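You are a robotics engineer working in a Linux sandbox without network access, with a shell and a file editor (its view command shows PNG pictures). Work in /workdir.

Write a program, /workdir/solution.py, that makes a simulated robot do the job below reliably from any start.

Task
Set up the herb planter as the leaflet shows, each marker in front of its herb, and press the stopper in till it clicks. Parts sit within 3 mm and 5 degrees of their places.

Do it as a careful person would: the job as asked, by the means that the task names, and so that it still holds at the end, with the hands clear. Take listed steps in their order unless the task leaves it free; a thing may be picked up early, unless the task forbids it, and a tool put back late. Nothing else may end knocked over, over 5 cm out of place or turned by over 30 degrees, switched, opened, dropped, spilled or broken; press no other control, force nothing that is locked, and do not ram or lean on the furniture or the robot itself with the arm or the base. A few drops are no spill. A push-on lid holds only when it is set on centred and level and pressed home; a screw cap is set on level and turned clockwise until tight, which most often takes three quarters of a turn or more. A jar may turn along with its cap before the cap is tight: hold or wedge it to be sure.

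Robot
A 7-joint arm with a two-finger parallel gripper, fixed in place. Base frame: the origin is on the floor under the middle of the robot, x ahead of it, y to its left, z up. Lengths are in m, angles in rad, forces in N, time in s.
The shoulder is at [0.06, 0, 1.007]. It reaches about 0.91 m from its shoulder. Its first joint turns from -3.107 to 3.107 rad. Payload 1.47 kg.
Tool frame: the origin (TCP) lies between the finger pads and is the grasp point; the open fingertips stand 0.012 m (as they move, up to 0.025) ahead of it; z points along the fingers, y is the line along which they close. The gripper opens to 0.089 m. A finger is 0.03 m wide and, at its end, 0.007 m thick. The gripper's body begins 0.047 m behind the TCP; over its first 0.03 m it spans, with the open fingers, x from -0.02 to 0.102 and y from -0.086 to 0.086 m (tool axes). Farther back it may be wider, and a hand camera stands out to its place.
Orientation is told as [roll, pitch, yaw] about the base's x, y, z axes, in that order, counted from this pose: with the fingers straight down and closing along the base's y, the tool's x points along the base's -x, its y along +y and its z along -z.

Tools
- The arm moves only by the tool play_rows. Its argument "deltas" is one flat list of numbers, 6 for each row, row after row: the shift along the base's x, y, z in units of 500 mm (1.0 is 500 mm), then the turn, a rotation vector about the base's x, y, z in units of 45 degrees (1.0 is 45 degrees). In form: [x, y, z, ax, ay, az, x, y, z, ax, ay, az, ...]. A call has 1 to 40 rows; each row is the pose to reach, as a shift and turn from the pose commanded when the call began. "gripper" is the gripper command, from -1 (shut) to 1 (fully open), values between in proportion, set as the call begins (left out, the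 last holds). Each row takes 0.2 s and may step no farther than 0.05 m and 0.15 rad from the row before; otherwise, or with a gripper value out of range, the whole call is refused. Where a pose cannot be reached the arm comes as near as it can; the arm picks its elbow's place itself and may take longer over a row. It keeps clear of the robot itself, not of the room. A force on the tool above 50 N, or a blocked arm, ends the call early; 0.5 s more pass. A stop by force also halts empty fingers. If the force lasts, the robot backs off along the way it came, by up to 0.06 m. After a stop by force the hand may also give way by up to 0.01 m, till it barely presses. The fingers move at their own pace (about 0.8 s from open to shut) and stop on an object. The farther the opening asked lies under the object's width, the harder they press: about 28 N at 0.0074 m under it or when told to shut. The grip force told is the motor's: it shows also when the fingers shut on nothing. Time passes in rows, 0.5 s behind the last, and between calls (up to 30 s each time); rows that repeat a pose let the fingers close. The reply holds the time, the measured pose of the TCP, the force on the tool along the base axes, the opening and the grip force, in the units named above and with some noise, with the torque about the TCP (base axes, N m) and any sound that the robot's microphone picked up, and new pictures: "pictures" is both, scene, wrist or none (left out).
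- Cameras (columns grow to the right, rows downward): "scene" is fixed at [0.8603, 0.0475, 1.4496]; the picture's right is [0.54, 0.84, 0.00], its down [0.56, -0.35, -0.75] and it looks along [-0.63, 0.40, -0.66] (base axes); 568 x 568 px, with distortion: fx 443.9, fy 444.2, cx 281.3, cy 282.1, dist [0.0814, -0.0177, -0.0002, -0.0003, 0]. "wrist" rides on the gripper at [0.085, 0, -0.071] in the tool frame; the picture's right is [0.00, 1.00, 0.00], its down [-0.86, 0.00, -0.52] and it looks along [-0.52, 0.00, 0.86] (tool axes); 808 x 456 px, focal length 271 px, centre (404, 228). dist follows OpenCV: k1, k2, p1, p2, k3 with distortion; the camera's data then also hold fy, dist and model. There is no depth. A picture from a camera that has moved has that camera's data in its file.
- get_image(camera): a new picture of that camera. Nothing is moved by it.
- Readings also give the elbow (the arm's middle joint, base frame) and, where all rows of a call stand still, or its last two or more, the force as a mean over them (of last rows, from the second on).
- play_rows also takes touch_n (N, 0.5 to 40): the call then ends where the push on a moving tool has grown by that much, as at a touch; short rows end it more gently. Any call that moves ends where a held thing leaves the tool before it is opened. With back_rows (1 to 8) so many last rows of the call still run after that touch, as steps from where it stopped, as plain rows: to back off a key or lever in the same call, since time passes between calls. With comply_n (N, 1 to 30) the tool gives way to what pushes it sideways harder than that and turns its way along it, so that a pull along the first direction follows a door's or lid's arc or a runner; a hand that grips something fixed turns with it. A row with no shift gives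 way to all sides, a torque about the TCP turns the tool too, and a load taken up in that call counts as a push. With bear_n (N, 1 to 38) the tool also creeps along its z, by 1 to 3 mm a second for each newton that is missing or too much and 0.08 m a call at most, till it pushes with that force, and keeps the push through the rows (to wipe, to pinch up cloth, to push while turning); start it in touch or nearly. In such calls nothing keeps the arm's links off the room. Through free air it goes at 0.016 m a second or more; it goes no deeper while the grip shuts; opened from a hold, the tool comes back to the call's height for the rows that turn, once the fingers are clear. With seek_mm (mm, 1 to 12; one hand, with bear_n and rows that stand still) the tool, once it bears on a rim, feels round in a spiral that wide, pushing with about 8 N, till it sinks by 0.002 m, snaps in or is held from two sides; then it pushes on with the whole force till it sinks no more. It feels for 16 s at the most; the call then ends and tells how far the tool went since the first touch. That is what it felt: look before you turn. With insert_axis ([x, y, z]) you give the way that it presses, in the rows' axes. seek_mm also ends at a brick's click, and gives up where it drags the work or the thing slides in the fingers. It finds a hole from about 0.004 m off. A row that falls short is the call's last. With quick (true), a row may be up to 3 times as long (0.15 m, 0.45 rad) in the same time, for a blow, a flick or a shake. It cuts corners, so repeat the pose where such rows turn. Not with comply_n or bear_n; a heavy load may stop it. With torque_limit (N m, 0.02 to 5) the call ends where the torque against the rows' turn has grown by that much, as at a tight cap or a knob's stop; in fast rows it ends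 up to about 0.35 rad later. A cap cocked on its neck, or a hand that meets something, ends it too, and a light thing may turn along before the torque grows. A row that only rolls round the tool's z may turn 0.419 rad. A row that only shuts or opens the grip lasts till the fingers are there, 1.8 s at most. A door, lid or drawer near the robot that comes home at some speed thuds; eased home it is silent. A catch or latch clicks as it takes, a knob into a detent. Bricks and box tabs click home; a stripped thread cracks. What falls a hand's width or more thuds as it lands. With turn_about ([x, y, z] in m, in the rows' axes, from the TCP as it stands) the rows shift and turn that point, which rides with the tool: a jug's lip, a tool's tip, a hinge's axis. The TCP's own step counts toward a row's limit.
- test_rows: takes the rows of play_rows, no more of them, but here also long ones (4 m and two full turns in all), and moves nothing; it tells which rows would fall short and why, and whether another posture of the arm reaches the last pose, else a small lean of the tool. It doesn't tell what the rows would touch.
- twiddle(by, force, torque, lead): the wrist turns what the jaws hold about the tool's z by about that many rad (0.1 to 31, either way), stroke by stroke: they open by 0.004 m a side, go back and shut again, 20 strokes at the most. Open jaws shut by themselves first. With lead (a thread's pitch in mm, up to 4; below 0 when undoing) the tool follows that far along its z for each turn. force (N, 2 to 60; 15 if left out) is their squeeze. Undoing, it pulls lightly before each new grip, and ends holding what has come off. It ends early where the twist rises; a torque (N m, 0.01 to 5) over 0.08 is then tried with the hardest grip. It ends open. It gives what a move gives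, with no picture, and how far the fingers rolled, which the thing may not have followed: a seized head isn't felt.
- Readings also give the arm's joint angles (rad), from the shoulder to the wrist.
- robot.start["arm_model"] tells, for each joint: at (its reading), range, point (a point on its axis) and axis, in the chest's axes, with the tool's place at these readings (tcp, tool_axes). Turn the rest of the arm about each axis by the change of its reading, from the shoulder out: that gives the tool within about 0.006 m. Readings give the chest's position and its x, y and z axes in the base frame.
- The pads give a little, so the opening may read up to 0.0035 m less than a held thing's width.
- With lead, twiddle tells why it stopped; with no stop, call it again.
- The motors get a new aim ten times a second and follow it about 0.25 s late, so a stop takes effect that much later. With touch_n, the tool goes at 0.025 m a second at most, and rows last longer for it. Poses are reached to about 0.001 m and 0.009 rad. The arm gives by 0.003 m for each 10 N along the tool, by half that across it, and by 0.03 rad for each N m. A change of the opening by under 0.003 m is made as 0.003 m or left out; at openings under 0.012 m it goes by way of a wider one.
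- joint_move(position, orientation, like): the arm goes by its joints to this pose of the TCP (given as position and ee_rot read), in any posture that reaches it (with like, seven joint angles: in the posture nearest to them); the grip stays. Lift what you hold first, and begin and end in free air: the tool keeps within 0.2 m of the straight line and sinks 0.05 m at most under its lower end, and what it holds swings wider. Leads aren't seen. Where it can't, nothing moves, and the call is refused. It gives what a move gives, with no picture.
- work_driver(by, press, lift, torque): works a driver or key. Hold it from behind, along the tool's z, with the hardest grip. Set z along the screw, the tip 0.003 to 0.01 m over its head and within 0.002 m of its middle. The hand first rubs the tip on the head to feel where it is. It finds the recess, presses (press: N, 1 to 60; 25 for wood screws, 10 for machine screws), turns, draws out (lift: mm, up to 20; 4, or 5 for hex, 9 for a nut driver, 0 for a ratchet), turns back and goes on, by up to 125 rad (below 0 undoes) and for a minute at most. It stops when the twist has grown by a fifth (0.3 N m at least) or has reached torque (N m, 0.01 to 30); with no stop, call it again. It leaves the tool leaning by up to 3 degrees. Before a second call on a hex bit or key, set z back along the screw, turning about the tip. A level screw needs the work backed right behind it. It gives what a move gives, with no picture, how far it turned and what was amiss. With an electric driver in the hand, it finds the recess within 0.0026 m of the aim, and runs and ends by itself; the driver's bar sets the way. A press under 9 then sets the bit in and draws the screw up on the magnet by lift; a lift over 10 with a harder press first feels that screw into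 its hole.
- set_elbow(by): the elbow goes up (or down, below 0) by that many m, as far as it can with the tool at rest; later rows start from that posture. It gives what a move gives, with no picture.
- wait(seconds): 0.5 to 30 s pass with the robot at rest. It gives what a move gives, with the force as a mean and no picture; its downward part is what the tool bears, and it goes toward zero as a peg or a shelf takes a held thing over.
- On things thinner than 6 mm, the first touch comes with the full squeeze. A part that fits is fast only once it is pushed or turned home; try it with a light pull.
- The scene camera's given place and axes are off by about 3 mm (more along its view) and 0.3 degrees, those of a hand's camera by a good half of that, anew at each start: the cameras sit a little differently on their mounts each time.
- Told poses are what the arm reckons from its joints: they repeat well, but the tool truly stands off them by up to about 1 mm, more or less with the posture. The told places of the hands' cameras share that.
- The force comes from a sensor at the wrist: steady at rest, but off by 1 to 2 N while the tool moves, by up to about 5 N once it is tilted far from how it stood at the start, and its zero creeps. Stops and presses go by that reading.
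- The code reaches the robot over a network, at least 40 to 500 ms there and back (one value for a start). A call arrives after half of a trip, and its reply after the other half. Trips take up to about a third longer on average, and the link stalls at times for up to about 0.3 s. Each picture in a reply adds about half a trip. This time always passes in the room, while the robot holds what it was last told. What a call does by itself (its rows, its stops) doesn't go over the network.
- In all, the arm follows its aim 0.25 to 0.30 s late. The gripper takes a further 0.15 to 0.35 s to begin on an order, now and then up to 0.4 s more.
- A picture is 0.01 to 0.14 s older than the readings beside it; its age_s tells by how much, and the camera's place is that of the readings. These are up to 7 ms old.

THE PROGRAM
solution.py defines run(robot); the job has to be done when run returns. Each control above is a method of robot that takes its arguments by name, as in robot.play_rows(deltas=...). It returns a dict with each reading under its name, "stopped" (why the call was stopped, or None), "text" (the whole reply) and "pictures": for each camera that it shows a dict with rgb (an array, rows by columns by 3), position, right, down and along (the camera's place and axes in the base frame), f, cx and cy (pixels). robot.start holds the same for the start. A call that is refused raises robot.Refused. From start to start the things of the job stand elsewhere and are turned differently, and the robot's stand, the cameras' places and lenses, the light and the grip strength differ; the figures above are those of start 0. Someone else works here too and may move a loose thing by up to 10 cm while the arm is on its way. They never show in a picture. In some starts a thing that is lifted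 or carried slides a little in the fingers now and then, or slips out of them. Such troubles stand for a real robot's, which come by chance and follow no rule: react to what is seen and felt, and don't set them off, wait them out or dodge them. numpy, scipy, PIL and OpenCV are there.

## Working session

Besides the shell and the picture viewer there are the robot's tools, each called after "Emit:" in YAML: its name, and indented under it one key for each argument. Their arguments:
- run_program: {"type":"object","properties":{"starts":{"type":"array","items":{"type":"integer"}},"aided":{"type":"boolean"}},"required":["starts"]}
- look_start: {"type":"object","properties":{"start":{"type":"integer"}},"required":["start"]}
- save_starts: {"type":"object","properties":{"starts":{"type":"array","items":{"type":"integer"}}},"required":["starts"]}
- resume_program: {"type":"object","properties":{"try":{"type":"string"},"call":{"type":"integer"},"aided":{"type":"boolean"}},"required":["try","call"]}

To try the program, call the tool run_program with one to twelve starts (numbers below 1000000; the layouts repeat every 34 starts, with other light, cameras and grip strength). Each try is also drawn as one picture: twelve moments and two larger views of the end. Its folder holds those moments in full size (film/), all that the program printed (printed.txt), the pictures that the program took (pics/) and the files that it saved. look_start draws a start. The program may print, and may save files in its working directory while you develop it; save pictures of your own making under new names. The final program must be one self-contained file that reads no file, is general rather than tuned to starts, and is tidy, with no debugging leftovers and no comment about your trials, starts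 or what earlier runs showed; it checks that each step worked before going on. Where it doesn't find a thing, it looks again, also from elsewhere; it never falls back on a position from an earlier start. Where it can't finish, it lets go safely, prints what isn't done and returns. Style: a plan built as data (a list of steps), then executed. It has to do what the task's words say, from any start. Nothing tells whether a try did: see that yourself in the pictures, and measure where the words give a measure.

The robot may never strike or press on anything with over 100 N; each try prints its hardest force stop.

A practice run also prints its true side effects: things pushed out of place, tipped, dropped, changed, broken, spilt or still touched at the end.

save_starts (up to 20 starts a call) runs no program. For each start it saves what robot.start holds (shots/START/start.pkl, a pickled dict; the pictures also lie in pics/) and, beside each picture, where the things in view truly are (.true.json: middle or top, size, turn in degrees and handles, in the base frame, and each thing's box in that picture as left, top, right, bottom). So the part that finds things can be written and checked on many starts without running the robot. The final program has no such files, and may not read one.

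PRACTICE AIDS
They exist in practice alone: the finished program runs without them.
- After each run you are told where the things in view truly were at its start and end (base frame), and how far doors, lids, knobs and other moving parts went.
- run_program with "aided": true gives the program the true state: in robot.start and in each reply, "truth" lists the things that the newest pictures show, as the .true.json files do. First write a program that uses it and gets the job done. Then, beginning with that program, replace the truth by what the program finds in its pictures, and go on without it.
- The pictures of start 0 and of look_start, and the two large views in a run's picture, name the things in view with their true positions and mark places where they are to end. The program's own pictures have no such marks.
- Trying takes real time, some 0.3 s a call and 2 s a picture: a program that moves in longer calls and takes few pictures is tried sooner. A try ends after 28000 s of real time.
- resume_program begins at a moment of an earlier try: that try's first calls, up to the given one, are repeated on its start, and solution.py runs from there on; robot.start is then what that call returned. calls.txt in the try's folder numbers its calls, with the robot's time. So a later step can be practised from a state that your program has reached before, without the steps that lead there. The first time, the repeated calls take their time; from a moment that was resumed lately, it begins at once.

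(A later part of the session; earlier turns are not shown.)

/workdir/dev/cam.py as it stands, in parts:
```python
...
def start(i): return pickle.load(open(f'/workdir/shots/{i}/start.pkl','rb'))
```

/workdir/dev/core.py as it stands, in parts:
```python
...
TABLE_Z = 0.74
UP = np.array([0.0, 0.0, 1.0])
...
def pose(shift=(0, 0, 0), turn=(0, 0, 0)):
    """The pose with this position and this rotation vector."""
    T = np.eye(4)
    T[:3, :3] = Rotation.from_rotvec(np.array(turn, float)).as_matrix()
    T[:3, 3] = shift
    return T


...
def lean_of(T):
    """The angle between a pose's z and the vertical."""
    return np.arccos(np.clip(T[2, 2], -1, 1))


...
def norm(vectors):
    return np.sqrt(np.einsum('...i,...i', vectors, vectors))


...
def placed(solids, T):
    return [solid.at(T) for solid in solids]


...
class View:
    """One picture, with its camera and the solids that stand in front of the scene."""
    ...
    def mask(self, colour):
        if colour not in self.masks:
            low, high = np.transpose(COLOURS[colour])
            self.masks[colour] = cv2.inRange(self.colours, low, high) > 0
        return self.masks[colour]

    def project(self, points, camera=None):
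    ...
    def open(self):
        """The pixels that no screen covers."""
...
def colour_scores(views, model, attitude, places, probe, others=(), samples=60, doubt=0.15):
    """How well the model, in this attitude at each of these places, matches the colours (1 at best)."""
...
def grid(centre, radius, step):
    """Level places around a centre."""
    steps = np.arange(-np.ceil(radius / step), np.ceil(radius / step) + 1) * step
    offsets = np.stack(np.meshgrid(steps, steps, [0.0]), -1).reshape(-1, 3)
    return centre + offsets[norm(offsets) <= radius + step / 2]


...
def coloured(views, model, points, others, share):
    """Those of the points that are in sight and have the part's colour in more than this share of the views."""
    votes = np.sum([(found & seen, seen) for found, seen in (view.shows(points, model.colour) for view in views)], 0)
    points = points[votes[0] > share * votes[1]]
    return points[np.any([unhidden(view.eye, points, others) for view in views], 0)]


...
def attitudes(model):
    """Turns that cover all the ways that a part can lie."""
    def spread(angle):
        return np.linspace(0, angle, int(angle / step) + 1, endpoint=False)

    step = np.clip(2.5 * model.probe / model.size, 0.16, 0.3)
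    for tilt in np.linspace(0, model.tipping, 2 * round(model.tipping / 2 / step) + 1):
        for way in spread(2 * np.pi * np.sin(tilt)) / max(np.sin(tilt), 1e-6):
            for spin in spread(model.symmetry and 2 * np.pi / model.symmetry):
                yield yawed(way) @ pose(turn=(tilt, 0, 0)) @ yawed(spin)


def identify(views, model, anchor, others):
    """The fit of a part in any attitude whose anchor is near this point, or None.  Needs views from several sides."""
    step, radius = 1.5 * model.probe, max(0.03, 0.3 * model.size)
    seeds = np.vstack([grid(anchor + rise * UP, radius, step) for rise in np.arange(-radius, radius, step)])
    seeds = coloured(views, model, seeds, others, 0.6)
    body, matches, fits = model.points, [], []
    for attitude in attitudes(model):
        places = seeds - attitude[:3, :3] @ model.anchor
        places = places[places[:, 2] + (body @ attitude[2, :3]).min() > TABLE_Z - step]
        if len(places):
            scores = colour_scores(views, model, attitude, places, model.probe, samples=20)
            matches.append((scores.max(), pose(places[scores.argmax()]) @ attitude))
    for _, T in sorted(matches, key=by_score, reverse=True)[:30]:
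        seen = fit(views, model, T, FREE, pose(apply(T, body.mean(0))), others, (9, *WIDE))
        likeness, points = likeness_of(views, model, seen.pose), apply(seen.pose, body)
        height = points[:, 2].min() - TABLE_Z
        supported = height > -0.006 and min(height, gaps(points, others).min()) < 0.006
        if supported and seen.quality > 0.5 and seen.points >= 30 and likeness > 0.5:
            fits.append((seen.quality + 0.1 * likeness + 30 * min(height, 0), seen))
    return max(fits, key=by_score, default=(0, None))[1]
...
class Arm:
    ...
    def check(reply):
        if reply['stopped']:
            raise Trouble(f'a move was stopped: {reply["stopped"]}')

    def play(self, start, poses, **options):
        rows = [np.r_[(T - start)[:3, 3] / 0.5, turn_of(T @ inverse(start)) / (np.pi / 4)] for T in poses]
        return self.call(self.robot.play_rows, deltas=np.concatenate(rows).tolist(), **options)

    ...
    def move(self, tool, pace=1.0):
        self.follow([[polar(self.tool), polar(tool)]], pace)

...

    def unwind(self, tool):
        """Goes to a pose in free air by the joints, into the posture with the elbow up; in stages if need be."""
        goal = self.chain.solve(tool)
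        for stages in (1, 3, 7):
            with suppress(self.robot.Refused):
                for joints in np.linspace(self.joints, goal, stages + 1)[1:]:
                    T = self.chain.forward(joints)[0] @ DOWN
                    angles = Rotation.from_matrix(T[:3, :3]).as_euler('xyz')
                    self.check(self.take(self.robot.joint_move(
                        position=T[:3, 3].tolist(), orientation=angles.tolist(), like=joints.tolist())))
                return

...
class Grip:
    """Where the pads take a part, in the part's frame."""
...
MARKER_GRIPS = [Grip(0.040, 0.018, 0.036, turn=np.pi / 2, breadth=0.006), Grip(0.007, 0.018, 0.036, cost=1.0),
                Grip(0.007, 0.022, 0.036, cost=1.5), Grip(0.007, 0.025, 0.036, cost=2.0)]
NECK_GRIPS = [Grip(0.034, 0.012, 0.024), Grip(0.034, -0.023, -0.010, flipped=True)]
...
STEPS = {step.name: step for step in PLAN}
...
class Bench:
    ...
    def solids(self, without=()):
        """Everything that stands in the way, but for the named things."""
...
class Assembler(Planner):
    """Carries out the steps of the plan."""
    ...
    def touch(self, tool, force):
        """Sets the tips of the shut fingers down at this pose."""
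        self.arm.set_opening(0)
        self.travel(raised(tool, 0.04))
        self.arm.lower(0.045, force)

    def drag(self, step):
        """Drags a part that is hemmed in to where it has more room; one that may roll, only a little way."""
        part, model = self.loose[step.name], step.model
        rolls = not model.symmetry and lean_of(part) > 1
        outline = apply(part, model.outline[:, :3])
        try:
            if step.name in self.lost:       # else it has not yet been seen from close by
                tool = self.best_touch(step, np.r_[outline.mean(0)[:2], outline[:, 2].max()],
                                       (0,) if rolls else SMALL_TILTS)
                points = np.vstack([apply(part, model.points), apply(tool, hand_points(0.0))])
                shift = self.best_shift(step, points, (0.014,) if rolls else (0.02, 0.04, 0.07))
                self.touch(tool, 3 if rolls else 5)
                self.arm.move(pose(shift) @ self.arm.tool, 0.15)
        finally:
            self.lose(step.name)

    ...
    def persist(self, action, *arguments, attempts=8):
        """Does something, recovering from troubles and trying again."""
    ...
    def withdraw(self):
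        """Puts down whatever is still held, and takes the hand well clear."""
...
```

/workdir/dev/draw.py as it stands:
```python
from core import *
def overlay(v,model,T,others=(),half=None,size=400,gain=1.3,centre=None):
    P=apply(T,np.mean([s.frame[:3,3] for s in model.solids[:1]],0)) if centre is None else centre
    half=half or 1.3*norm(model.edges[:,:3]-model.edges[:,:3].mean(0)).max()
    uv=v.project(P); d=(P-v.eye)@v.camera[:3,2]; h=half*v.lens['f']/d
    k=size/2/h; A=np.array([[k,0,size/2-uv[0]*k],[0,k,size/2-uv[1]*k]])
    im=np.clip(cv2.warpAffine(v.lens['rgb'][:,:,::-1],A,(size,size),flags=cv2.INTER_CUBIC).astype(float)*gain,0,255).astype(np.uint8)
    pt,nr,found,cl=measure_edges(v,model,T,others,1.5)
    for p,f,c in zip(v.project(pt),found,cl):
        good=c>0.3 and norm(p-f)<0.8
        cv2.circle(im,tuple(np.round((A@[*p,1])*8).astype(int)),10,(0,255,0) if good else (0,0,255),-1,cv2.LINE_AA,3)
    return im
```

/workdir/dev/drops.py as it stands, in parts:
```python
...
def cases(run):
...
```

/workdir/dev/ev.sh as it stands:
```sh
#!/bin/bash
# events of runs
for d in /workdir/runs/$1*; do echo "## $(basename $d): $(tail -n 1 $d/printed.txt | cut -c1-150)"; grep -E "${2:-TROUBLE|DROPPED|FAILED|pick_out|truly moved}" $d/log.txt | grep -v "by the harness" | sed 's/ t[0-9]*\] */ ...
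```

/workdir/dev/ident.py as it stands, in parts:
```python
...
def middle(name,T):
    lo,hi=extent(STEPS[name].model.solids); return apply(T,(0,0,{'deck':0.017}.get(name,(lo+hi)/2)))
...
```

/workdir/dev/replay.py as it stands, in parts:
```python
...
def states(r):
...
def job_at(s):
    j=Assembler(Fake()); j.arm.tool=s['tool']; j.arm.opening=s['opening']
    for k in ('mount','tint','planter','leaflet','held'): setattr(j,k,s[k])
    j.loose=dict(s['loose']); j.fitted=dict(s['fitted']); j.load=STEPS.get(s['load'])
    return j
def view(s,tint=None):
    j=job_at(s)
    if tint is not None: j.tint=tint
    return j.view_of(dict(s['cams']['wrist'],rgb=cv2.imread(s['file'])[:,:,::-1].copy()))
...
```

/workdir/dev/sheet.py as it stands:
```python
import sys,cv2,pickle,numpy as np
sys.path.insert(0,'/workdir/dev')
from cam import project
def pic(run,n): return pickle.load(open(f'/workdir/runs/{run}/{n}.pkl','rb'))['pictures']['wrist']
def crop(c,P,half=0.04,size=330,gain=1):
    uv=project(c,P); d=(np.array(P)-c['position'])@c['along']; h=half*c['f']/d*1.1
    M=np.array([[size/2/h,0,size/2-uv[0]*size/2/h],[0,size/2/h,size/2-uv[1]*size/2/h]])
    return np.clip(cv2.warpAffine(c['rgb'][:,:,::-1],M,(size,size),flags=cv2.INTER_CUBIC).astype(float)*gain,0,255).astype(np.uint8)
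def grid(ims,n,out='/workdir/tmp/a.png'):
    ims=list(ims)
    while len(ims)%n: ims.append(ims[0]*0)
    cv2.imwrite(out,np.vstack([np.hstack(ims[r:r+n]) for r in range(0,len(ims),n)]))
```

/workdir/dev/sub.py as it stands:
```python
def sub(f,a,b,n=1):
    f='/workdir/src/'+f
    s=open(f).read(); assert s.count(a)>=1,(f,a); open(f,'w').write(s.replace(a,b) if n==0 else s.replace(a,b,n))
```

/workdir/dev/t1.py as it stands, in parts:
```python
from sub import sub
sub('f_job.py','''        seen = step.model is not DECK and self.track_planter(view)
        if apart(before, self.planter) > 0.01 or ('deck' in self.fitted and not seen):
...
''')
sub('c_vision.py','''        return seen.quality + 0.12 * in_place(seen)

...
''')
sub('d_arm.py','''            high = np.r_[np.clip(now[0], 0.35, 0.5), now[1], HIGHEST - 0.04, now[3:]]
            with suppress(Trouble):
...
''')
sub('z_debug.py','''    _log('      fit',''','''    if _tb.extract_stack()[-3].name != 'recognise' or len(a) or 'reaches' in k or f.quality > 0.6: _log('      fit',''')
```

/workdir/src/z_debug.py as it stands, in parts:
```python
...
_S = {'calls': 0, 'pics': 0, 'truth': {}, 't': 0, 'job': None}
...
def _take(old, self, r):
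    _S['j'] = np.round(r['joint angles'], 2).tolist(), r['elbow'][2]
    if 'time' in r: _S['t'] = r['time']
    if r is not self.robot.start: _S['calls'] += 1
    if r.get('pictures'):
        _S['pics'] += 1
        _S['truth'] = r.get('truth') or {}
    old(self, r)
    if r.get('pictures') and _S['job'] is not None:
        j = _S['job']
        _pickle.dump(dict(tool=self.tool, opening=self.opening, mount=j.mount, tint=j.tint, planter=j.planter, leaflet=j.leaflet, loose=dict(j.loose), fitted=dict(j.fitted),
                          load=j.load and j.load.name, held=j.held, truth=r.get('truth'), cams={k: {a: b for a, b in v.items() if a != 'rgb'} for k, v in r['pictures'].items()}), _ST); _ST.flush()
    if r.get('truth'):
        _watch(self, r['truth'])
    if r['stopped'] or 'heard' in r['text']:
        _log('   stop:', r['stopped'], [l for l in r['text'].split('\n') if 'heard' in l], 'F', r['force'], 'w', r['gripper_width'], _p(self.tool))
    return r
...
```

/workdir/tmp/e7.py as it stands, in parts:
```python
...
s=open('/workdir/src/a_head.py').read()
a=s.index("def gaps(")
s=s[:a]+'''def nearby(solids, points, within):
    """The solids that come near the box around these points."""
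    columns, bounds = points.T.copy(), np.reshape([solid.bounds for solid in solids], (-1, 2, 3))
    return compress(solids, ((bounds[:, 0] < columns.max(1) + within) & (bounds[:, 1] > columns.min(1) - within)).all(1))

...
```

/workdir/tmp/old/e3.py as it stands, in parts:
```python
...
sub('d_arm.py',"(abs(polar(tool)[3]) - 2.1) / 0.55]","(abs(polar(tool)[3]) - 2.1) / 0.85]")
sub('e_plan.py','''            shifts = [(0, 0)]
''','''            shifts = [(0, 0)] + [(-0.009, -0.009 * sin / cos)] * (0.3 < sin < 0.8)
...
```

```bash
cd /workdir; W=200 dev/ev.sh 026_start205 "TROUBLE|DROPPED|FAILED|pick_out|best_shift|choose_grasp \('[a-z]* marker', '|identify" | awk '/DROPPED basil/{on=1} on' | head -24; awk '/c339 /{on=1} on' runs/026_start220/log.txt | grep -v "fit\|search" | cut -c1-200 | head -10
```

```text
[c901 p285] DROPPED basil marker at [447.5 -55.5 857. ] h89.9 l0.2 planter frame [-25. -40.9 160. ]
[c910 p289] TROUBLE the basil marker is not in its seat ['run', 'persist', 'complete']
[c924 p295] identify basil marker 3 [474.3 -83.8 814.5] q0.84 n143 [442.3 -85. 812.5] h114.0 l70.8 TRUE d[-1.3 -0.2 0.6] yaw 90.0 tilt 71 117s
[c924 p295] pick_out ('basil marker', True, '[442.3 -85. 812.5] h114.0 l70.8') 141.5s
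[c924 p295] best_shift [-37. -15.3 0. ] 0.4s
[c942 p301] identify basil marker 3 [479.9 -82.7 814.5] q0.82 n142 [442.3 -85. 813. ] h-66.1 l71.1 TRUE d[-1.3 -0.2 0.2] yaw 91.0 tilt 71 117s
[c942 p301] pick_out ('basil marker', True, '[442.3 -85. 813. ] h-66.1 l71.1') 140.6s
[c942 p301] best_shift [-37. -15.3 0. ] 0.2s
[c960 p307] identify basil marker 3 [479. -81.5 814.5] q0.81 n143 [442.1 -85.8 812.8] h113.4 l70.7 TRUE d[-1.1 0.1 0.2] yaw 91.0 tilt 72 117s
[c960 p307] pick_out ('basil marker', True, '[442.1 -85.8 812.8] h113.4 l70.7') 143.7s
[c960 p307] best_shift [-26.8 -64.7 0. ] 0.3s
[c978 p313] identify basil marker 3 [479.4 -82.1 814.5] q0.82 n146 [441.8 -86.1 812.7] h115.4 l71.1 TRUE d[-0.8 0.4 -0.6] yaw 92.0 tilt 72 117s
[c978 p313] pick_out ('basil marker', True, '[441.8 -86.1 812.7] h115.4 l71.1') 143.7s
[c978 p313] best_shift [-26.8 -64.7 0. ] 0.3s
[c996 p319] identify basil marker 3 [479.9 -79.8 814.5] q0.79 n145 [441.8 -86.3 812.9] h115.6 l71.2 TRUE d[-0.8 0.5 -0.7] yaw 92.0 tilt 72 117s
[c996 p319] pick_out ('basil marker', True, '[441.8 -86.3 812.9] h115.6 l71.2') 138.5s
[c996 p319] best_shift [-26.8 -64.7 0. ] 0.3s
[c1001 p319] TROUBLE the basil marker cannot be got hold of ['persist', 'complete', 'pick']
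[c1016 p325] identify basil marker 3 [472.4 -81.7 814.5] q0.87 n142 [441.3 -86.4 813.3] h119.8 l74.7 TRUE d[-0.7 0.4 -0.1] yaw 92.0 tilt 72 108s
[c1016 p325] pick_out ('basil marker', True, '[441.3 -86.4 813.3] h119.8 l74.7') 135.9s
[c1016 p325] best_shift [-26.8 -64.7 0. ] 0.3s
[c1034 p331] identify basil marker 3 [457.8 -96.6 814.5] q0.87 n129 [442.2 -86.4 812.5] h115.3 l70.6 TRUE d[-1.1 -0.4 -0.5] yaw 92.0 tilt 72 98s
[c1034 p331] pick_out ('basil marker', True, '[442.2 -86.4 812.5] h115.3 l70.6') 116.6s
[c1034 p331] best_shift [-37. 15.3 0. ] 0.3s
[c339 p106 t902]     identify thyme marker 3 [ 384.  -477.1  743.5] q0.78 n164 [ 352.2 -468.5  742.9] h56.1 l89.0 TRUE d[-0.6  0.1 -0.2] yaw -105.0 tilt 90 41s
[c339 p106 t902]    pick_out ('thyme marker', True, '[ 352.2 -468.5  742.9] h56.1 l89.0') 60.2s
[c339 p106 t902]    choose_grasp ('thyme marker', None) 0.8s
[c339 p106 t902]    bare_places [[540.0, -20.0, 740.0], [462.0, -121.0, 740.0], [8.0, -537.0, 740.0]] 0.2s
[c339 p106 t902]    choose_grasp ('thyme marker', None) 0.8s
[c339 p106 t902]    choose_grasp ('thyme marker', None) 0.8s
[c339 p106 t902]    best_shift [-64.7  26.8   0. ] 0.2s
[c340 p106 t934]    set_opening (0, 0.0) 20.1s
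[c342 p106 t940]    travel ('[ 385.8 -466.4  812.9] h45.0 l6.0', ([-0.78, 0.55, -0.25, 1.77, 0.3, 0.89, 1.17], 1.231)) 6.2s
[c343 p106 t943]    stop: stopped in row 13: the force on the tool changed by as much as was asked [] F [-0.1, 0.9, 1.1] w 0.0 [ 385.4 -466.9  772.4] h44.8 l6.0
```

```bash
cd /workdir; cat > tmp/s5.py <<'EOF'
from replay import *
import time,core,cProfile,pstats
S=states('026_start205'); V=[view(s) for s in S[293:296]]; j=job_at(S[295]); m=STEPS['basil marker'].model; a=np.array([474.3,-83.8,814.5])/1000
step, radius = 1.5 * m.probe, 0.03
seeds = np.vstack([grid(a + rise * UP, radius, step) for rise in np.arange(-radius, radius, step)]); print(len(seeds),len(coloured(V,m,seeds,j.solids(),0.6)),len(coloured(V,m,seeds,j.solids(),0.9)),len(list(attitudes(m))))
ims=[cv2.imread(s['file']) for s in S[293:296]]
o=[]
for v,im in zip(V,ims):
    u,w=v.project(a).astype(int); im2=im.copy(); im2[v.mask('purple')]=(0,255,0)
    o.append(np.vstack([cv2.resize(cv2.copyMakeBorder(x,100,100,100,100,0)[w:w+200,u:u+200],None,fx=1.5,fy=1.5) for x in (im,im2)]))
cv2.imwrite('tmp/a.png',np.hstack(o))
EOF
dev/py tmp/s5.py
```

```text
3600 364 132 5984
```

View /workdir/tmp/a.png

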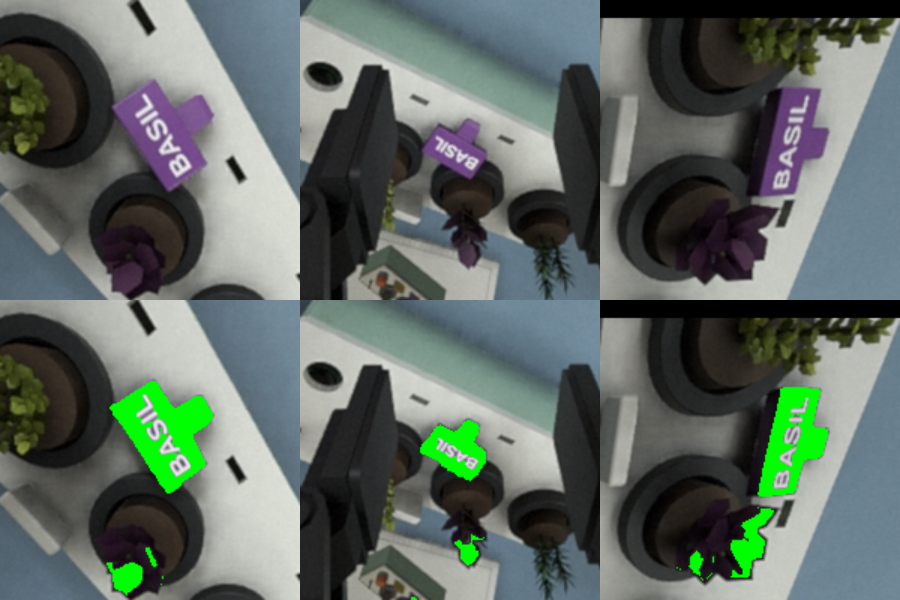

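```bash
cd /workdir; cat dev/ident.py; cat > tmp/e.py <<'EOF'
from sub import sub
sub('e_plan.py','''Grip(0.007, 0.025, 0.036, cost=2.0)]''','''Grip(0.007, 0.025, 0.036, cost=2.0),
                Grip(0.040, -0.023, -0.014, turn=np.pi / 2, breadth=0.006, flipped=True)]''')
sub('d_arm.py','''    def unwind(self''','''    def wipe(self, shift, force):
        """Moves slowly by a level shift, bearing down with this force."""
        shares = np.r_[0, 0, 0, 0, np.linspace(0, 1, int(norm(shift) / 0.003) + 2), 1]
        self.check(self.play(self.tool, [pose(share * shift) @ self.tool for share in shares], bear_n=force))

    def unwind(self''')
sub('f_job.py','''                self.touch(tool, 3 if rolls else 5)
                self.arm.move(pose(shift) @ self.arm.tool, 0.15)
''','''                self.touch(tool, 3)
                self.arm.wipe(shift, 3)
''')
sub('c_vision.py','''    step = np.clip(2.5 * model.probe / model.size, 0.16, 0.3)''','''    step = np.clip(3.6 * model.probe / model.size, 0.16, 0.3)''')
sub('c_vision.py','''    seeds = coloured(views, model, seeds, others, 0.6)
''','''    sure, likely = (coloured(views, model, seeds, others, share) for share in (0.9, 0.6))
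    seeds = sure if len(sure) >= 40 else likely
''')
sub('z_debug.py','''    if r is not self.robot.start: _S['calls'] += 1
''','''    if r is not self.robot.start: _S['calls'] += 1
    if _S['calls'] > _S.get('cap', 560): raise SystemExit('too many calls')
''')
EOF
dev/py tmp/e.py; dev/mk.sh
cat > src/z_inject.py <<'EOF'


# ---- resume with the state of an earlier try
def run(robot):
    import glob as _g
    d = _g.glob('/workdir/runs/%s*' % _RUN)[0]; f = open(d + '/states.pkl', 'rb'); S = [None, None]
    try:
        while True: S.append(_pickle.load(f))
    except EOFError: pass
    s0 = _pickle.load(open('/workdir/shots/0/start.pkl', 'rb')); s = S[_PIC]
    robot.start.update(arm_model=s0['arm_model'], pictures=dict(robot.start.get('pictures') or {}))
    robot.start['pictures'] = robot.play_rows(deltas=[0.0] * 6, pictures='wrist')['pictures']
    job = Assembler(robot)
    for k in ('mount', 'tint', 'planter', 'leaflet'): setattr(job, k, s[k])
    job.loose, job.fitted = dict(s['loose']), dict(s['fitted']); job.done = set(job.fitted)
    for q in S[2:_PIC + 1]:
        for k, T in q['loose'].items():
            if 'marker' in k and lean_of(T) < 0.1 and abs(T[2, 3] - TABLE_Z - 0.004) < 0.002: job.homes[k] = T
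    files = sorted(_g.glob(d + '/pics/*_wrist.png'), key=lambda f: int(f.split('/')[-1].split('_')[0]))
    job.overview = [View(dict(S[k]['cams']['wrist'], rgb=cv2.imread(files[k - 1])[:, :, ::-1].copy()), job.tint) for k in range(2, 8)]
    job.vacated = [x for k, T in S[9]['loose'].items() if k not in job.loose for x in placed(STEPS[k].model.solids, T)]
    for k, p in _LOST.items(): job.lost[k] = np.array(p); job.loose.pop(k, None); job.fitted.pop(k, None); job.done.discard(k)
    for k in _STEPS: job.persist(job.complete, STEPS[k], attempts=4)
    job.withdraw(); print('done', job.done)
EOF
cat > dev/mk.sh <<'EOF'
#!/bin/bash
# usage: mk.sh [dbg|drop|inject] [python line]
cd /workdir; cat src/[a-y]_*.py > dev/core.py; cp dev/core.py solution.py
if [ -n "$1" ]; then cat src/z_debug.py >> solution.py; fi
if [ "$1" = drop ]; then cat src/z_drop.py >> solution.py; fi
if [ "$1" = inject ]; then cat src/z_inject.py >> solution.py; fi
if [ -n "$2" ]; then echo "$2" >> solution.py; fi
EOF
```

```text
from drops import *
import time
def middle(name,T):
    lo,hi=extent(STEPS[name].model.solids); return apply(T,(0,0,{'deck':0.017}.get(name,(lo+hi)/2)))
def test(r,only=''):
    for k,name,t,ss,dist in cases(r):
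        if not re.search(only,name): continue
        j=job_at(ss[-1]); j.loose.pop(name,None); vs=[view(s) for s in ss]; m=STEPS[name].model; t0=time.time()
        c=np.array(t['centre'],float)
        if name=='deck': c=apply(pose(c,(0,0,np.radians(t['yaw']))),(-0.06,-0.022,-0.004))
        if name=='float':
            ax=np.array([np.sin(np.radians(t['yaw'])),-np.cos(np.radians(t['yaw'])),0])*np.sin(np.radians(t['tilt']))+UP*np.cos(np.radians(t['tilt']))
            pts=np.vstack([grid(c+z*UP,0.05,0.004) for z in np.arange(-0.04,0.041,0.004)]); pts=coloured(vs,m,pts,[],0.9); c=pts.mean(0) if len(pts) else c
        f=identify(vs,m,c,j.solids())
        print(r,k,name,'tilt',t['tilt'],'z',t['centre'][2],'|',None if not f else 'q%.2f n%d like%.1f lean%.0f d%s'%(f.quality,f.points,likeness_of(vs,m,f.pose),np.degrees(lean_of(f.pose)),(middle(name,f.pose)-t['centre'])*1000),'%.0fs'%(time.time()-t0),flush=True)
if __name__=='__main__':
    for r in sys.argv[2:]: test(r,sys.argv[1])
```

```bash
cd /workdir; (timeout 420 dev/py dev/ident.py "" 025_start177 025_start179 025_start180 025_start183 026_start236 > tmp/o1.txt 2>&1 & timeout 420 dev/py dev/ident.py "" 026_start213 026_start220 026_start205 > tmp/o2.txt 2>&1; wait); cat tmp/o1.txt tmp/o2.txt | sed 's/_start/_/; s/  */ /g'
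```

```text
025_177 21 float tilt 90 z 0.751 | q0.91 n208 like2.3 lean90 d[ 1.04 -0.28 -0.13] 6s
025_177 27 float tilt 90 z 0.751 | q0.95 n208 like2.4 lean90 d[ 1.02 -0.5 -0.38] 7s
025_177 104 basil seedling tilt 90 z 0.758 | q0.76 n164 like4.3 lean90 d[ 0.44 0.29 -0.36] 5s
025_177 128 thyme seedling tilt 0 z 0.791 | q0.95 n116 like3.4 lean0 d[ 0.39 -0.54 0.05] 4s
025_177 143 rosemary marker tilt 0 z 0.829 | q0.74 n158 like2.5 lean0 d[ 0.57 0.4 -0.34] 15s
025_179 50 thyme cup tilt 83 z 0.765 | q0.73 n311 like2.0 lean83 d[ 0.59 -0.16 -0.75] 7s
025_179 64 rosemary seedling tilt 90 z 0.758 | q0.82 n156 like4.0 lean90 d[ 0.3 -0.15 0.49] 4s
025_179 92 basil seedling tilt 90 z 0.841 | q0.72 n147 like4.6 lean91 d[0.14 0.23 0.1 ] 6s
025_180 34 deck tilt 0 z 0.757 | q0.91 n667 like1.6 lean0 d[-0.89 -0.97 -0.08] 24s
025_183 62 rosemary seedling tilt 0 z 0.791 | q0.91 n109 like4.1 lean0 d[-0.66 -0.18 0.5 ] 5s
025_183 77 basil seedling tilt 0 z 0.791 | q0.96 n101 like3.5 lean0 d[-0.22 0.62 0.5 ] 5s
025_183 85 basil seedling tilt 0 z 0.791 | q0.93 n96 like3.4 lean0 d[0.31 0.35 0.3 ] 5s
026_213 72 rosemary marker tilt 90 z 0.743 | q0.56 n169 like3.2 lean92 d[-12.2 -8.58 0.48] 9s
026_213 92 basil marker tilt 90 z 0.743 | q0.83 n163 like3.6 lean89 d[-1.08 -0.51 0.57] 15s
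026_213 111 thyme marker tilt 90 z 0.743 | q0.82 n168 like3.9 lean90 d[-0.74 -0.43 0.18] 18s
026_213 133 stopper tilt 180 z 0.749 | q0.72 n205 like2.4 lean180 d[-1.07 -0.44 -0.35] 4s
026_220 71 rosemary marker tilt 90 z 0.743 | q0.83 n169 like3.9 lean88 d[ 1.11 -0.74 0.3 ] 17s
026_220 97 thyme marker tilt 0 z 0.762 | q0.83 n164 like3.7 lean0 d[ 0.94 -0.45 -0.41] 33s
026_220 106 thyme marker tilt 90 z 0.743 | q0.76 n164 like3.9 lean89 d[ 0.62 -0.14 0.24] 17s
026_220 112 thyme marker tilt 90 z 0.743 | q0.81 n166 like4.0 lean89 d[ 0.45 -0.44 0.1 ] 15s
026_220 118 thyme marker tilt 90 z 0.743 | q0.78 n167 like4.0 lean91 d[0.81 0.12 0.1 ] 17s
026_220 124 thyme marker tilt 90 z 0.743 | q0.84 n153 like3.4 lean90 d[ 0.22 -0.21 0.16] 10s
026_220 134 thyme marker tilt 90 z 0.743 | q0.86 n166 like4.0 lean89 d[ 0.89 -0.56 0.27] 15s
026_220 165 stopper tilt 180 z 0.749 | q0.76 n207 like2.4 lean178 d[ 0.55 -0.11 -0.31] 5s
026_220 171 stopper tilt 180 z 0.749 | q0.82 n191 like2.4 lean177 d[ 0.48 -0.18 -0.35] 4s
026_205 183 rosemary marker tilt 180 z 0.758 | q0.78 n144 like3.9 lean180 d[ 0.92 -0.03 0.17] 22s
026_205 234 rosemary marker tilt 180 z 0.758 | q0.89 n145 like3.9 lean180 d[ 1.27 0.27 -0.12] 20s
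026_205 292 basil marker tilt 71 z 0.819 | q0.74 n166 like3.8 lean69 d[ 1.26 0.27 -0.19] 32s
026_205 295 basil marker tilt 71 z 0.819 | q0.85 n143 like3.5 lean71 d[ 1.28 0.22 -0.57] 26s
026_205 313 basil marker tilt 72 z 0.818 | q0.84 n146 like3.6 lean71 d[ 0.83 -0.36 0.57] 22s
026_205 319 basil marker tilt 72 z 0.818 | q0.78 n144 like3.5 lean71 d[ 0.86 -0.54 0.75] 25s
```

```bash
cd /workdir; cat > tmp/s5.py <<'EOF'
from ident import *
import core
for k,name,t,ss,dist in cases('026_start213')[:1]:
    j=job_at(ss[-1]); vs=[view(s) for s in ss]; m=STEPS[name].model; c=np.array(t['centre']); step,radius=0.00375,0.03
    seeds = np.vstack([grid(c + rise * UP, radius, step) for rise in np.arange(-radius, radius, step)])
    true=pose((0.4315,0.4277,0.7433)); print([len(coloured(vs,m,seeds,j.solids(),s)) for s in (0.9,0.6)])
    o=[]
    for v,s in zip(vs,ss):
        im=cv2.imread(s['file']); u,w=v.project(c).astype(int); im2=im.copy(); im2[v.mask(m.colour)]=(0,255,0)
        o.append(np.vstack([cv2.resize(cv2.copyMakeBorder(x,100,100,100,100,0)[w+40:w+160,u+40:u+160],None,fx=2,fy=2) for x in (im,im2)]))
    cv2.imwrite('tmp/a.png',np.hstack(o))
    old=core.fit
    def f(views,model,T,*a):
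        r=old(views,model,T,*a); print('%.2f'%colour_scores(views,model,T,T[None,:3,3],model.probe,samples=20)[0],P(T),'->q%.2f'%r.quality,(middle(name,r.pose)-c)*1000); return r
    core.fit=f; identify(vs,m,c,j.solids())
EOF
dev/py tmp/s5.py | sed 's/  */ /g' | head -32
```

```text
[205, 827]
0.79 [391.96 398.62 738.21] h125.2 l75.0 ->q0.55 [-12.22 -8.39 0.05]
0.78 [391.96 398.62 751.54] h-54.8 l105.0 ->q0.55 [-12.22 -8.56 0.39]
0.76 [389.42 400.5 743. ] h120.0 l90.0 ->q0.55 [-12.23 -8.46 0.22]
0.68 [394.67 393.67 746.75] h-135.0 l90.0 ->q0.56 [-12.19 -8.48 0.3 ]
0.66 [394.67 393.67 743. ] h135.0 l90.0 ->q0.56 [-12.21 -8.45 0.24]
0.65 [389.42 400.5 746.75] h-150.0 l90.0 ->q0.55 [-12.21 -8.54 0.38]
0.59 [394.13 392.27 751.54] h-39.1 l105.0 ->q0.56 [-12.2 -8.53 0.41]
0.58 [393.25 402.71 759.5 ] h-60.0 l120.0 ->q0.56 [-12.2 -8.57 0.52]
0.58 [424.68 422.33 778.63] h128.6 l165.0 ->q0.32 [ 0.65 5.81 15.53]
0.58 [392.5 413.25 746.75] h90.0 l90.0 ->q0.30 [-7.15 0.2 0.81]
0.58 [391.96 398.62 741.96] h171.2 l75.0 ->q0.55 [-12.21 -8.48 0.26]
0.57 [394.29 415.99 755.29] h124.3 l105.0 ->q0.27 [-8.75 -1.33 1.47]
0.57 [414.29 409.3 774.88] h-56.6 l165.0 ->q0.39 [-2.8 -3.39 13.63]
0.55 [397.88 396.02 738.21] h140.9 l75.0 ->q0.53 [-12.1 -8.61 -0.88]
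0.55 [391.96 398.62 755.29] h-100.8 l105.0 ->q0.56 [-12.2 -8.53 0.4 ]
0.54 [400.86 419.9 770.08] h-116.5 l135.0 ->q0.30 [-6.44 1.24 7.46]
0.54 [402.2 427.51 751.54] h-133.0 l105.0 ->q0.40 [-1.7 0.29 -0.39]
0.54 [440.34 434.82 759.5 ] h128.6 l120.0 ->q0.42 [ 8.84 6.21 11.04]
0.53 [393.17 396.75 754.25] h-150.0 l90.0 ->q0.31 [ -7.29 -11.62 12.65]
0.53 [394.67 397.42 746.75] h-135.0 l90.0 ->q0.55 [-12.22 -8.48 0.26]
0.53 [393.7 414.82 751.54] h-86.1 l105.0 ->q0.36 [-8.56 3.25 -1.44]
0.53 [409.67 415.1 774.88] h133.7 l165.0 ->q0.30 [-3.85 0.64 11.78]
0.53 [405.92 429.08 743. ] h45.0 l90.0 ->q0.37 [-0.05 0.25 -0.15]
0.52 [391.71 402.58 762.79] h-136.3 l105.0 ->q0.31 [-9.18 -8.73 16.16]
0.52 [391.71 406.33 738.21] h109.6 l75.0 ->q0.29 [-7.45 -3.25 -1.55]
0.52 [414.76 396.24 759.5 ] h8.6 l120.0 ->q0.32 [-3.67 -5.71 7.77]
0.52 [413.42 407.6 774.88] h-108.0 l165.0 ->q0.26 [-1.43 -7.22 10.42]
0.52 [391.96 398.62 741.96] h-100.8 l75.0 ->q0.55 [-12.22 -8.39 0.08]
0.52 [397.88 388.52 759.04] h-105.0 l105.0 ->q0.56 [-12.19 -8.58 0.47]
0.52 [397.88 388.52 755.29] h-85.1 l105.0 ->q0.56 [-12.2 -8.58 0.48]
```

View /workdir/tmp/a.png

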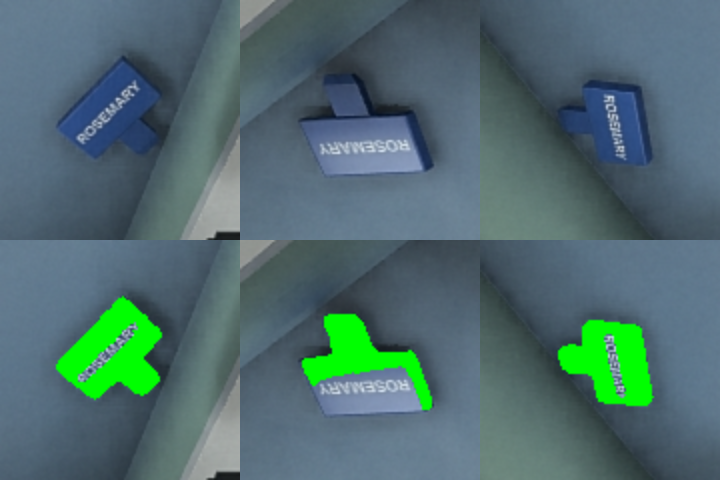

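```bash
cd /workdir; cat > tmp/e.py <<'EOF'
from sub import sub
sub('c_vision.py','''    sure, likely = (coloured(views, model, seeds, others, share) for share in (0.9, 0.6))
    seeds = sure if len(sure) >= 40 else likely
''','''    seeds = coloured(views, model, seeds, others, 0.6)
''')
EOF
dev/py tmp/e.py; dev/mk.sh; (timeout 300 dev/py dev/ident.py "marker" 026_start213 025_start177 > tmp/o1.txt 2>&1 & timeout 300 dev/py dev/ident.py "marker" 026_start220 > tmp/o2.txt 2>&1; wait); cat tmp/o1.txt tmp/o2.txt | sed 's/_start/_/; s/  */ /g'; dev/mk.sh inject "_RUN, _PIC, _LOST, _STEPS = '026_start220', 106, {'thyme marker': (0.375, -0.475, 0.75)}, ['thyme marker']; _S['cap']=200"
```

```text
026_213 72 rosemary marker tilt 90 z 0.743 | q0.78 n184 like3.4 lean90 d[-0.92 -0.09 0.2 ] 18s
026_213 92 basil marker tilt 90 z 0.743 | q0.83 n163 like3.6 lean89 d[-1.08 -0.51 0.57] 24s
026_213 111 thyme marker tilt 90 z 0.743 | q0.82 n168 like3.9 lean90 d[-0.74 -0.43 0.18] 34s
025_177 143 rosemary marker tilt 0 z 0.829 | q0.74 n158 like2.5 lean0 d[ 0.57 0.4 -0.34] 27s
026_220 71 rosemary marker tilt 90 z 0.743 | q0.83 n169 like3.9 lean88 d[ 1.11 -0.74 0.3 ] 28s
026_220 97 thyme marker tilt 0 z 0.762 | q0.83 n164 like3.7 lean0 d[ 0.94 -0.45 -0.41] 44s
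026_220 106 thyme marker tilt 90 z 0.743 | q0.76 n164 like3.9 lean89 d[ 0.62 -0.14 0.24] 36s
026_220 112 thyme marker tilt 90 z 0.743 | q0.81 n166 like4.0 lean89 d[ 0.45 -0.44 0.1 ] 34s
026_220 118 thyme marker tilt 90 z 0.743 | q0.78 n167 like4.0 lean91 d[0.81 0.12 0.1 ] 26s
026_220 124 thyme marker tilt 90 z 0.743 | q0.84 n153 like3.4 lean90 d[ 0.22 -0.21 0.16] 27s
026_220 134 thyme marker tilt 90 z 0.743 | q0.84 n166 like4.0 lean89 d[ 0.9 -0.55 0.25] 24s
```

Emit:
resume_program:
  try: "026_start220"
  call: 339
  aided: true

```text
start 220: the program ran to its end; ended at 1278 s after 132 calls; force stops 0; side effects: none; picture: runs/027_start220/film.png
truly, at the start (base frame, m): green herb planter middle [0.51, -0.356, 0.772], turned 41.0 degrees; water level float middle [0.237, -0.373, 0.784], turned -129.0 degrees; planter deck middle [0.362, -0.241, 0.757], turned -124.0 degrees; planting cup middle [0.62, 0.038, 0.766], turned -22.0 degrees; rosemary seedling middle [0.754, -0.021, 0.791], turned 91.0 degrees; rosemary marker middle [0.224, -0.499, 0.762], turned -56.0 degrees; planting cup middle [0.693, -0.122, 0.766], turned 125.0 degrees; purple basil seedling middle [0.816, -0.315, 0.791], turned -135.0 degrees; basil marker middle [0.15, -0.39, 0.762], turned -56.0 degrees; planting cup middle [0.862, -0.205, 0.766], turned -42.0 degrees; golden thyme seedling middle [0.467, -0.078, 0.791], turned 168.0 degrees; thyme marker middle [0.187, -0.445, 0.762], turned -56.0 degrees; filler neck middle [0.182, -0.602, 0.752], turned -73.0 degrees; filler stopper middle [0.37, -0.507, 0.749], turned -149.0 degrees; marker holder middle [0.187, -0.445, 0.749], turned -146.0 degrees
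truly, at the end (base frame, m): green herb planter middle [0.51, -0.356, 0.772], turned 41.0 degrees; water level float middle [0.569, -0.262, 0.789], turned 73.0 degrees; planter deck middle [0.511, -0.355, 0.815], turned 42.0 degrees; planting cup middle [0.483, -0.362, 0.797], turned -27.0 degrees; rosemary seedling middle [0.432, -0.409, 0.826], turned -30.0 degrees; rosemary marker middle [0.466, -0.448, 0.815], turned -138.0 degrees; planting cup middle [0.432, -0.409, 0.797], turned 91.0 degrees; purple basil seedling middle [0.484, -0.362, 0.826], turned -170.0 degrees; basil marker middle [0.518, -0.402, 0.815], turned -139.0 degrees; planting cup middle [0.536, -0.316, 0.797], turned 164.0 degrees; golden thyme seedling middle [0.537, -0.316, 0.826], turned -61.0 degrees; thyme marker middle [0.571, -0.356, 0.815], turned -140.0 degrees; filler neck middle [0.182, -0.602, 0.752], turned -73.0 degrees; filler stopper middle [0.363, -0.511, 0.749], turned -155.0 degrees; leaflet middle [0.671, -0.54, 0.873], turned -129.0 degrees; marker holder middle [0.188, -0.445, 0.749], turned -146.0 degrees
done {'thyme cup', 'basil cup', 'basil seedling', 'rosemary cup', 'float', 'thyme seedling', 'deck', 'rosemary seedling', 'thyme marker', 'basil marker', 'rosemary marker'}
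```

```bash
cd /workdir; W=170 dev/ev.sh 027 "TROUBLE|pick_out|best_shift|choose_grasp \('([a-z]* marker|stopper)', '|stop:|moved|lower" | sed "s/\[0\.[0-9]*, -\?0.*//" | head -40
```

```text
## 027_start220: done {'thyme cup', 'basil cup', 'basil seedling', 'rosemary cup', 'float', 'thyme seedling', 'deck', 'rosemary seedling', 'thyme marker', 'basil marke
[c13 p7] pick_out ('thyme marker', True, '[ 352.2 -468.5 743.3] h16.5 l89.9') 43.8s
[c13 p7] best_shift [-64.7 26.8 0. ] 0.3s
[c17 p7] stop:  13: the force on the tool changed by as much as was asked [] F [-0.3, 0.7, 0.9] w 0.0 [ 386. -466.2 772.2] h44.8 l5.7
[c17 p7] lower ('45.0', 3, '[ 386. -466.2 772.2] h44.8 l5.7', [-0.3, 0.7, 0.9]) 3.0s
[c31 p13] pick_out ('thyme marker', True, '[ 286.9 -440.9 743.7] h76.7 l89.1') 33.4s
[c31 p13] choose_grasp ('thyme marker', 'best_bed', 0.04, 0.06, '[ 295. -443. 765.7] h-14.7 l0.9', [0.5, -1.08, 0.77, 2.32, -0.0, 0.02, -0.0], '[ -0. -22.2 8. ] r[-69.3 6
[c37 p14] lower ('97.4', 4, '[ 294.9 -443.2 780.2] h-15.1 l1.3', 
[c40 p15] lower ('14.8', 4, '[ 294.5 -443. 765.8] h-14.6 l1.0', 
[c48 p17] stop:  10: the force on the tool changed by as much as was asked [] F 
[c48 p17] lower ('38.0', 3, '[536.1 -27.4 765.7] h-115.2 l0.4', 
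[c50 p17] TROUBLE the thyme marker needs another grip ['persist', 'complete', 'place']
[c64 p23] pick_out ('thyme marker', True, '[539.4 -20.7 743. ] h152.1 l89.3') 33.5s
[c64 p23] choose_grasp ('thyme marker', 'best_stand', 0.04, 0.06, '[522.1 -56.9 766.5] h-115.5 l59.3', 
[c69 p24] lower ('98.1', 4, '[521.5 -56.4 783.2] h-115.8 l59.3', [-0.2, 0.3, 0.5]) 3.2s
[c72 p25] lower ('16.7', 4, '[522.1 -57.8 766. ] h-115.4 l59.3', [-0.1, 0.4, 0.4]) 1.5s
[c84 p29] stop:  4: the force on the tool changed by as much as was asked [] F 
[c84 p29] lower ('20.2', 5, '[ 169.4 -458.2 802.8] h34.7 l29.9', 
[c88 p30] stop:  4: the force on the tool changed by as much as was asked [] F 
[c88 p30] lower ('19.6', 5, '[ 170.4 -458.5 802.8] h34.7 l29.9', 
[c92 p31] stop:  4: the force on the tool changed by as much as was asked [] F 
[c92 p31] lower ('20.1', 5, '[ 169.2 -459.5 802.5] h34.7 l30.3', 
[c96 p32] stop:  4: the force on the tool changed by as much as was asked [] F 
[c96 p32] lower ('19.8', 5, '[ 170.4 -458.3 802.8] h34.7 l29.9', 
[c100 p33] stop:  4: the force on the tool changed by as much as was asked [] F 
[c100 p33] lower ('19.8', 5, '[ 168.4 -457.1 802.3] h34.8 l30.3', 
[c104 p34] stop:  8: the force on the tool changed by as much as was asked [] F 
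[c104 p34] lower ('20.9', 5, '[ 168.6 -459.8 788.9] h34.8 l29.9', 
[c106 p34] TROUBLE the thyme marker needs another grip ['persist', 'complete', 'place']
[c109 p34] choose_grasp ('thyme marker', 'best_seat', 0.04, 0.06, '[ 188.2 -445.6 785.8] h-145.3 l0.0', [0.46, -1.29, 0.79, -1.9, -0.0, -0.0, -0.0], '[-0. -0. 42.2] r[-12
[c115 p35] lower ('64.7', 4, '[ 189. -444.7 812.3] h-145.1 l0.2', 
[c118 p36] lower ('26.2', 4, '[ 189.3 -445.3 785.9] h-145.2 l0.1', 
[c127 p39] lower ('20.4', 5, '[ 571.8 -355.7 843.9] h130.4 l0.1', [-1.0, 1.1, 4.0]) 3.7s
```

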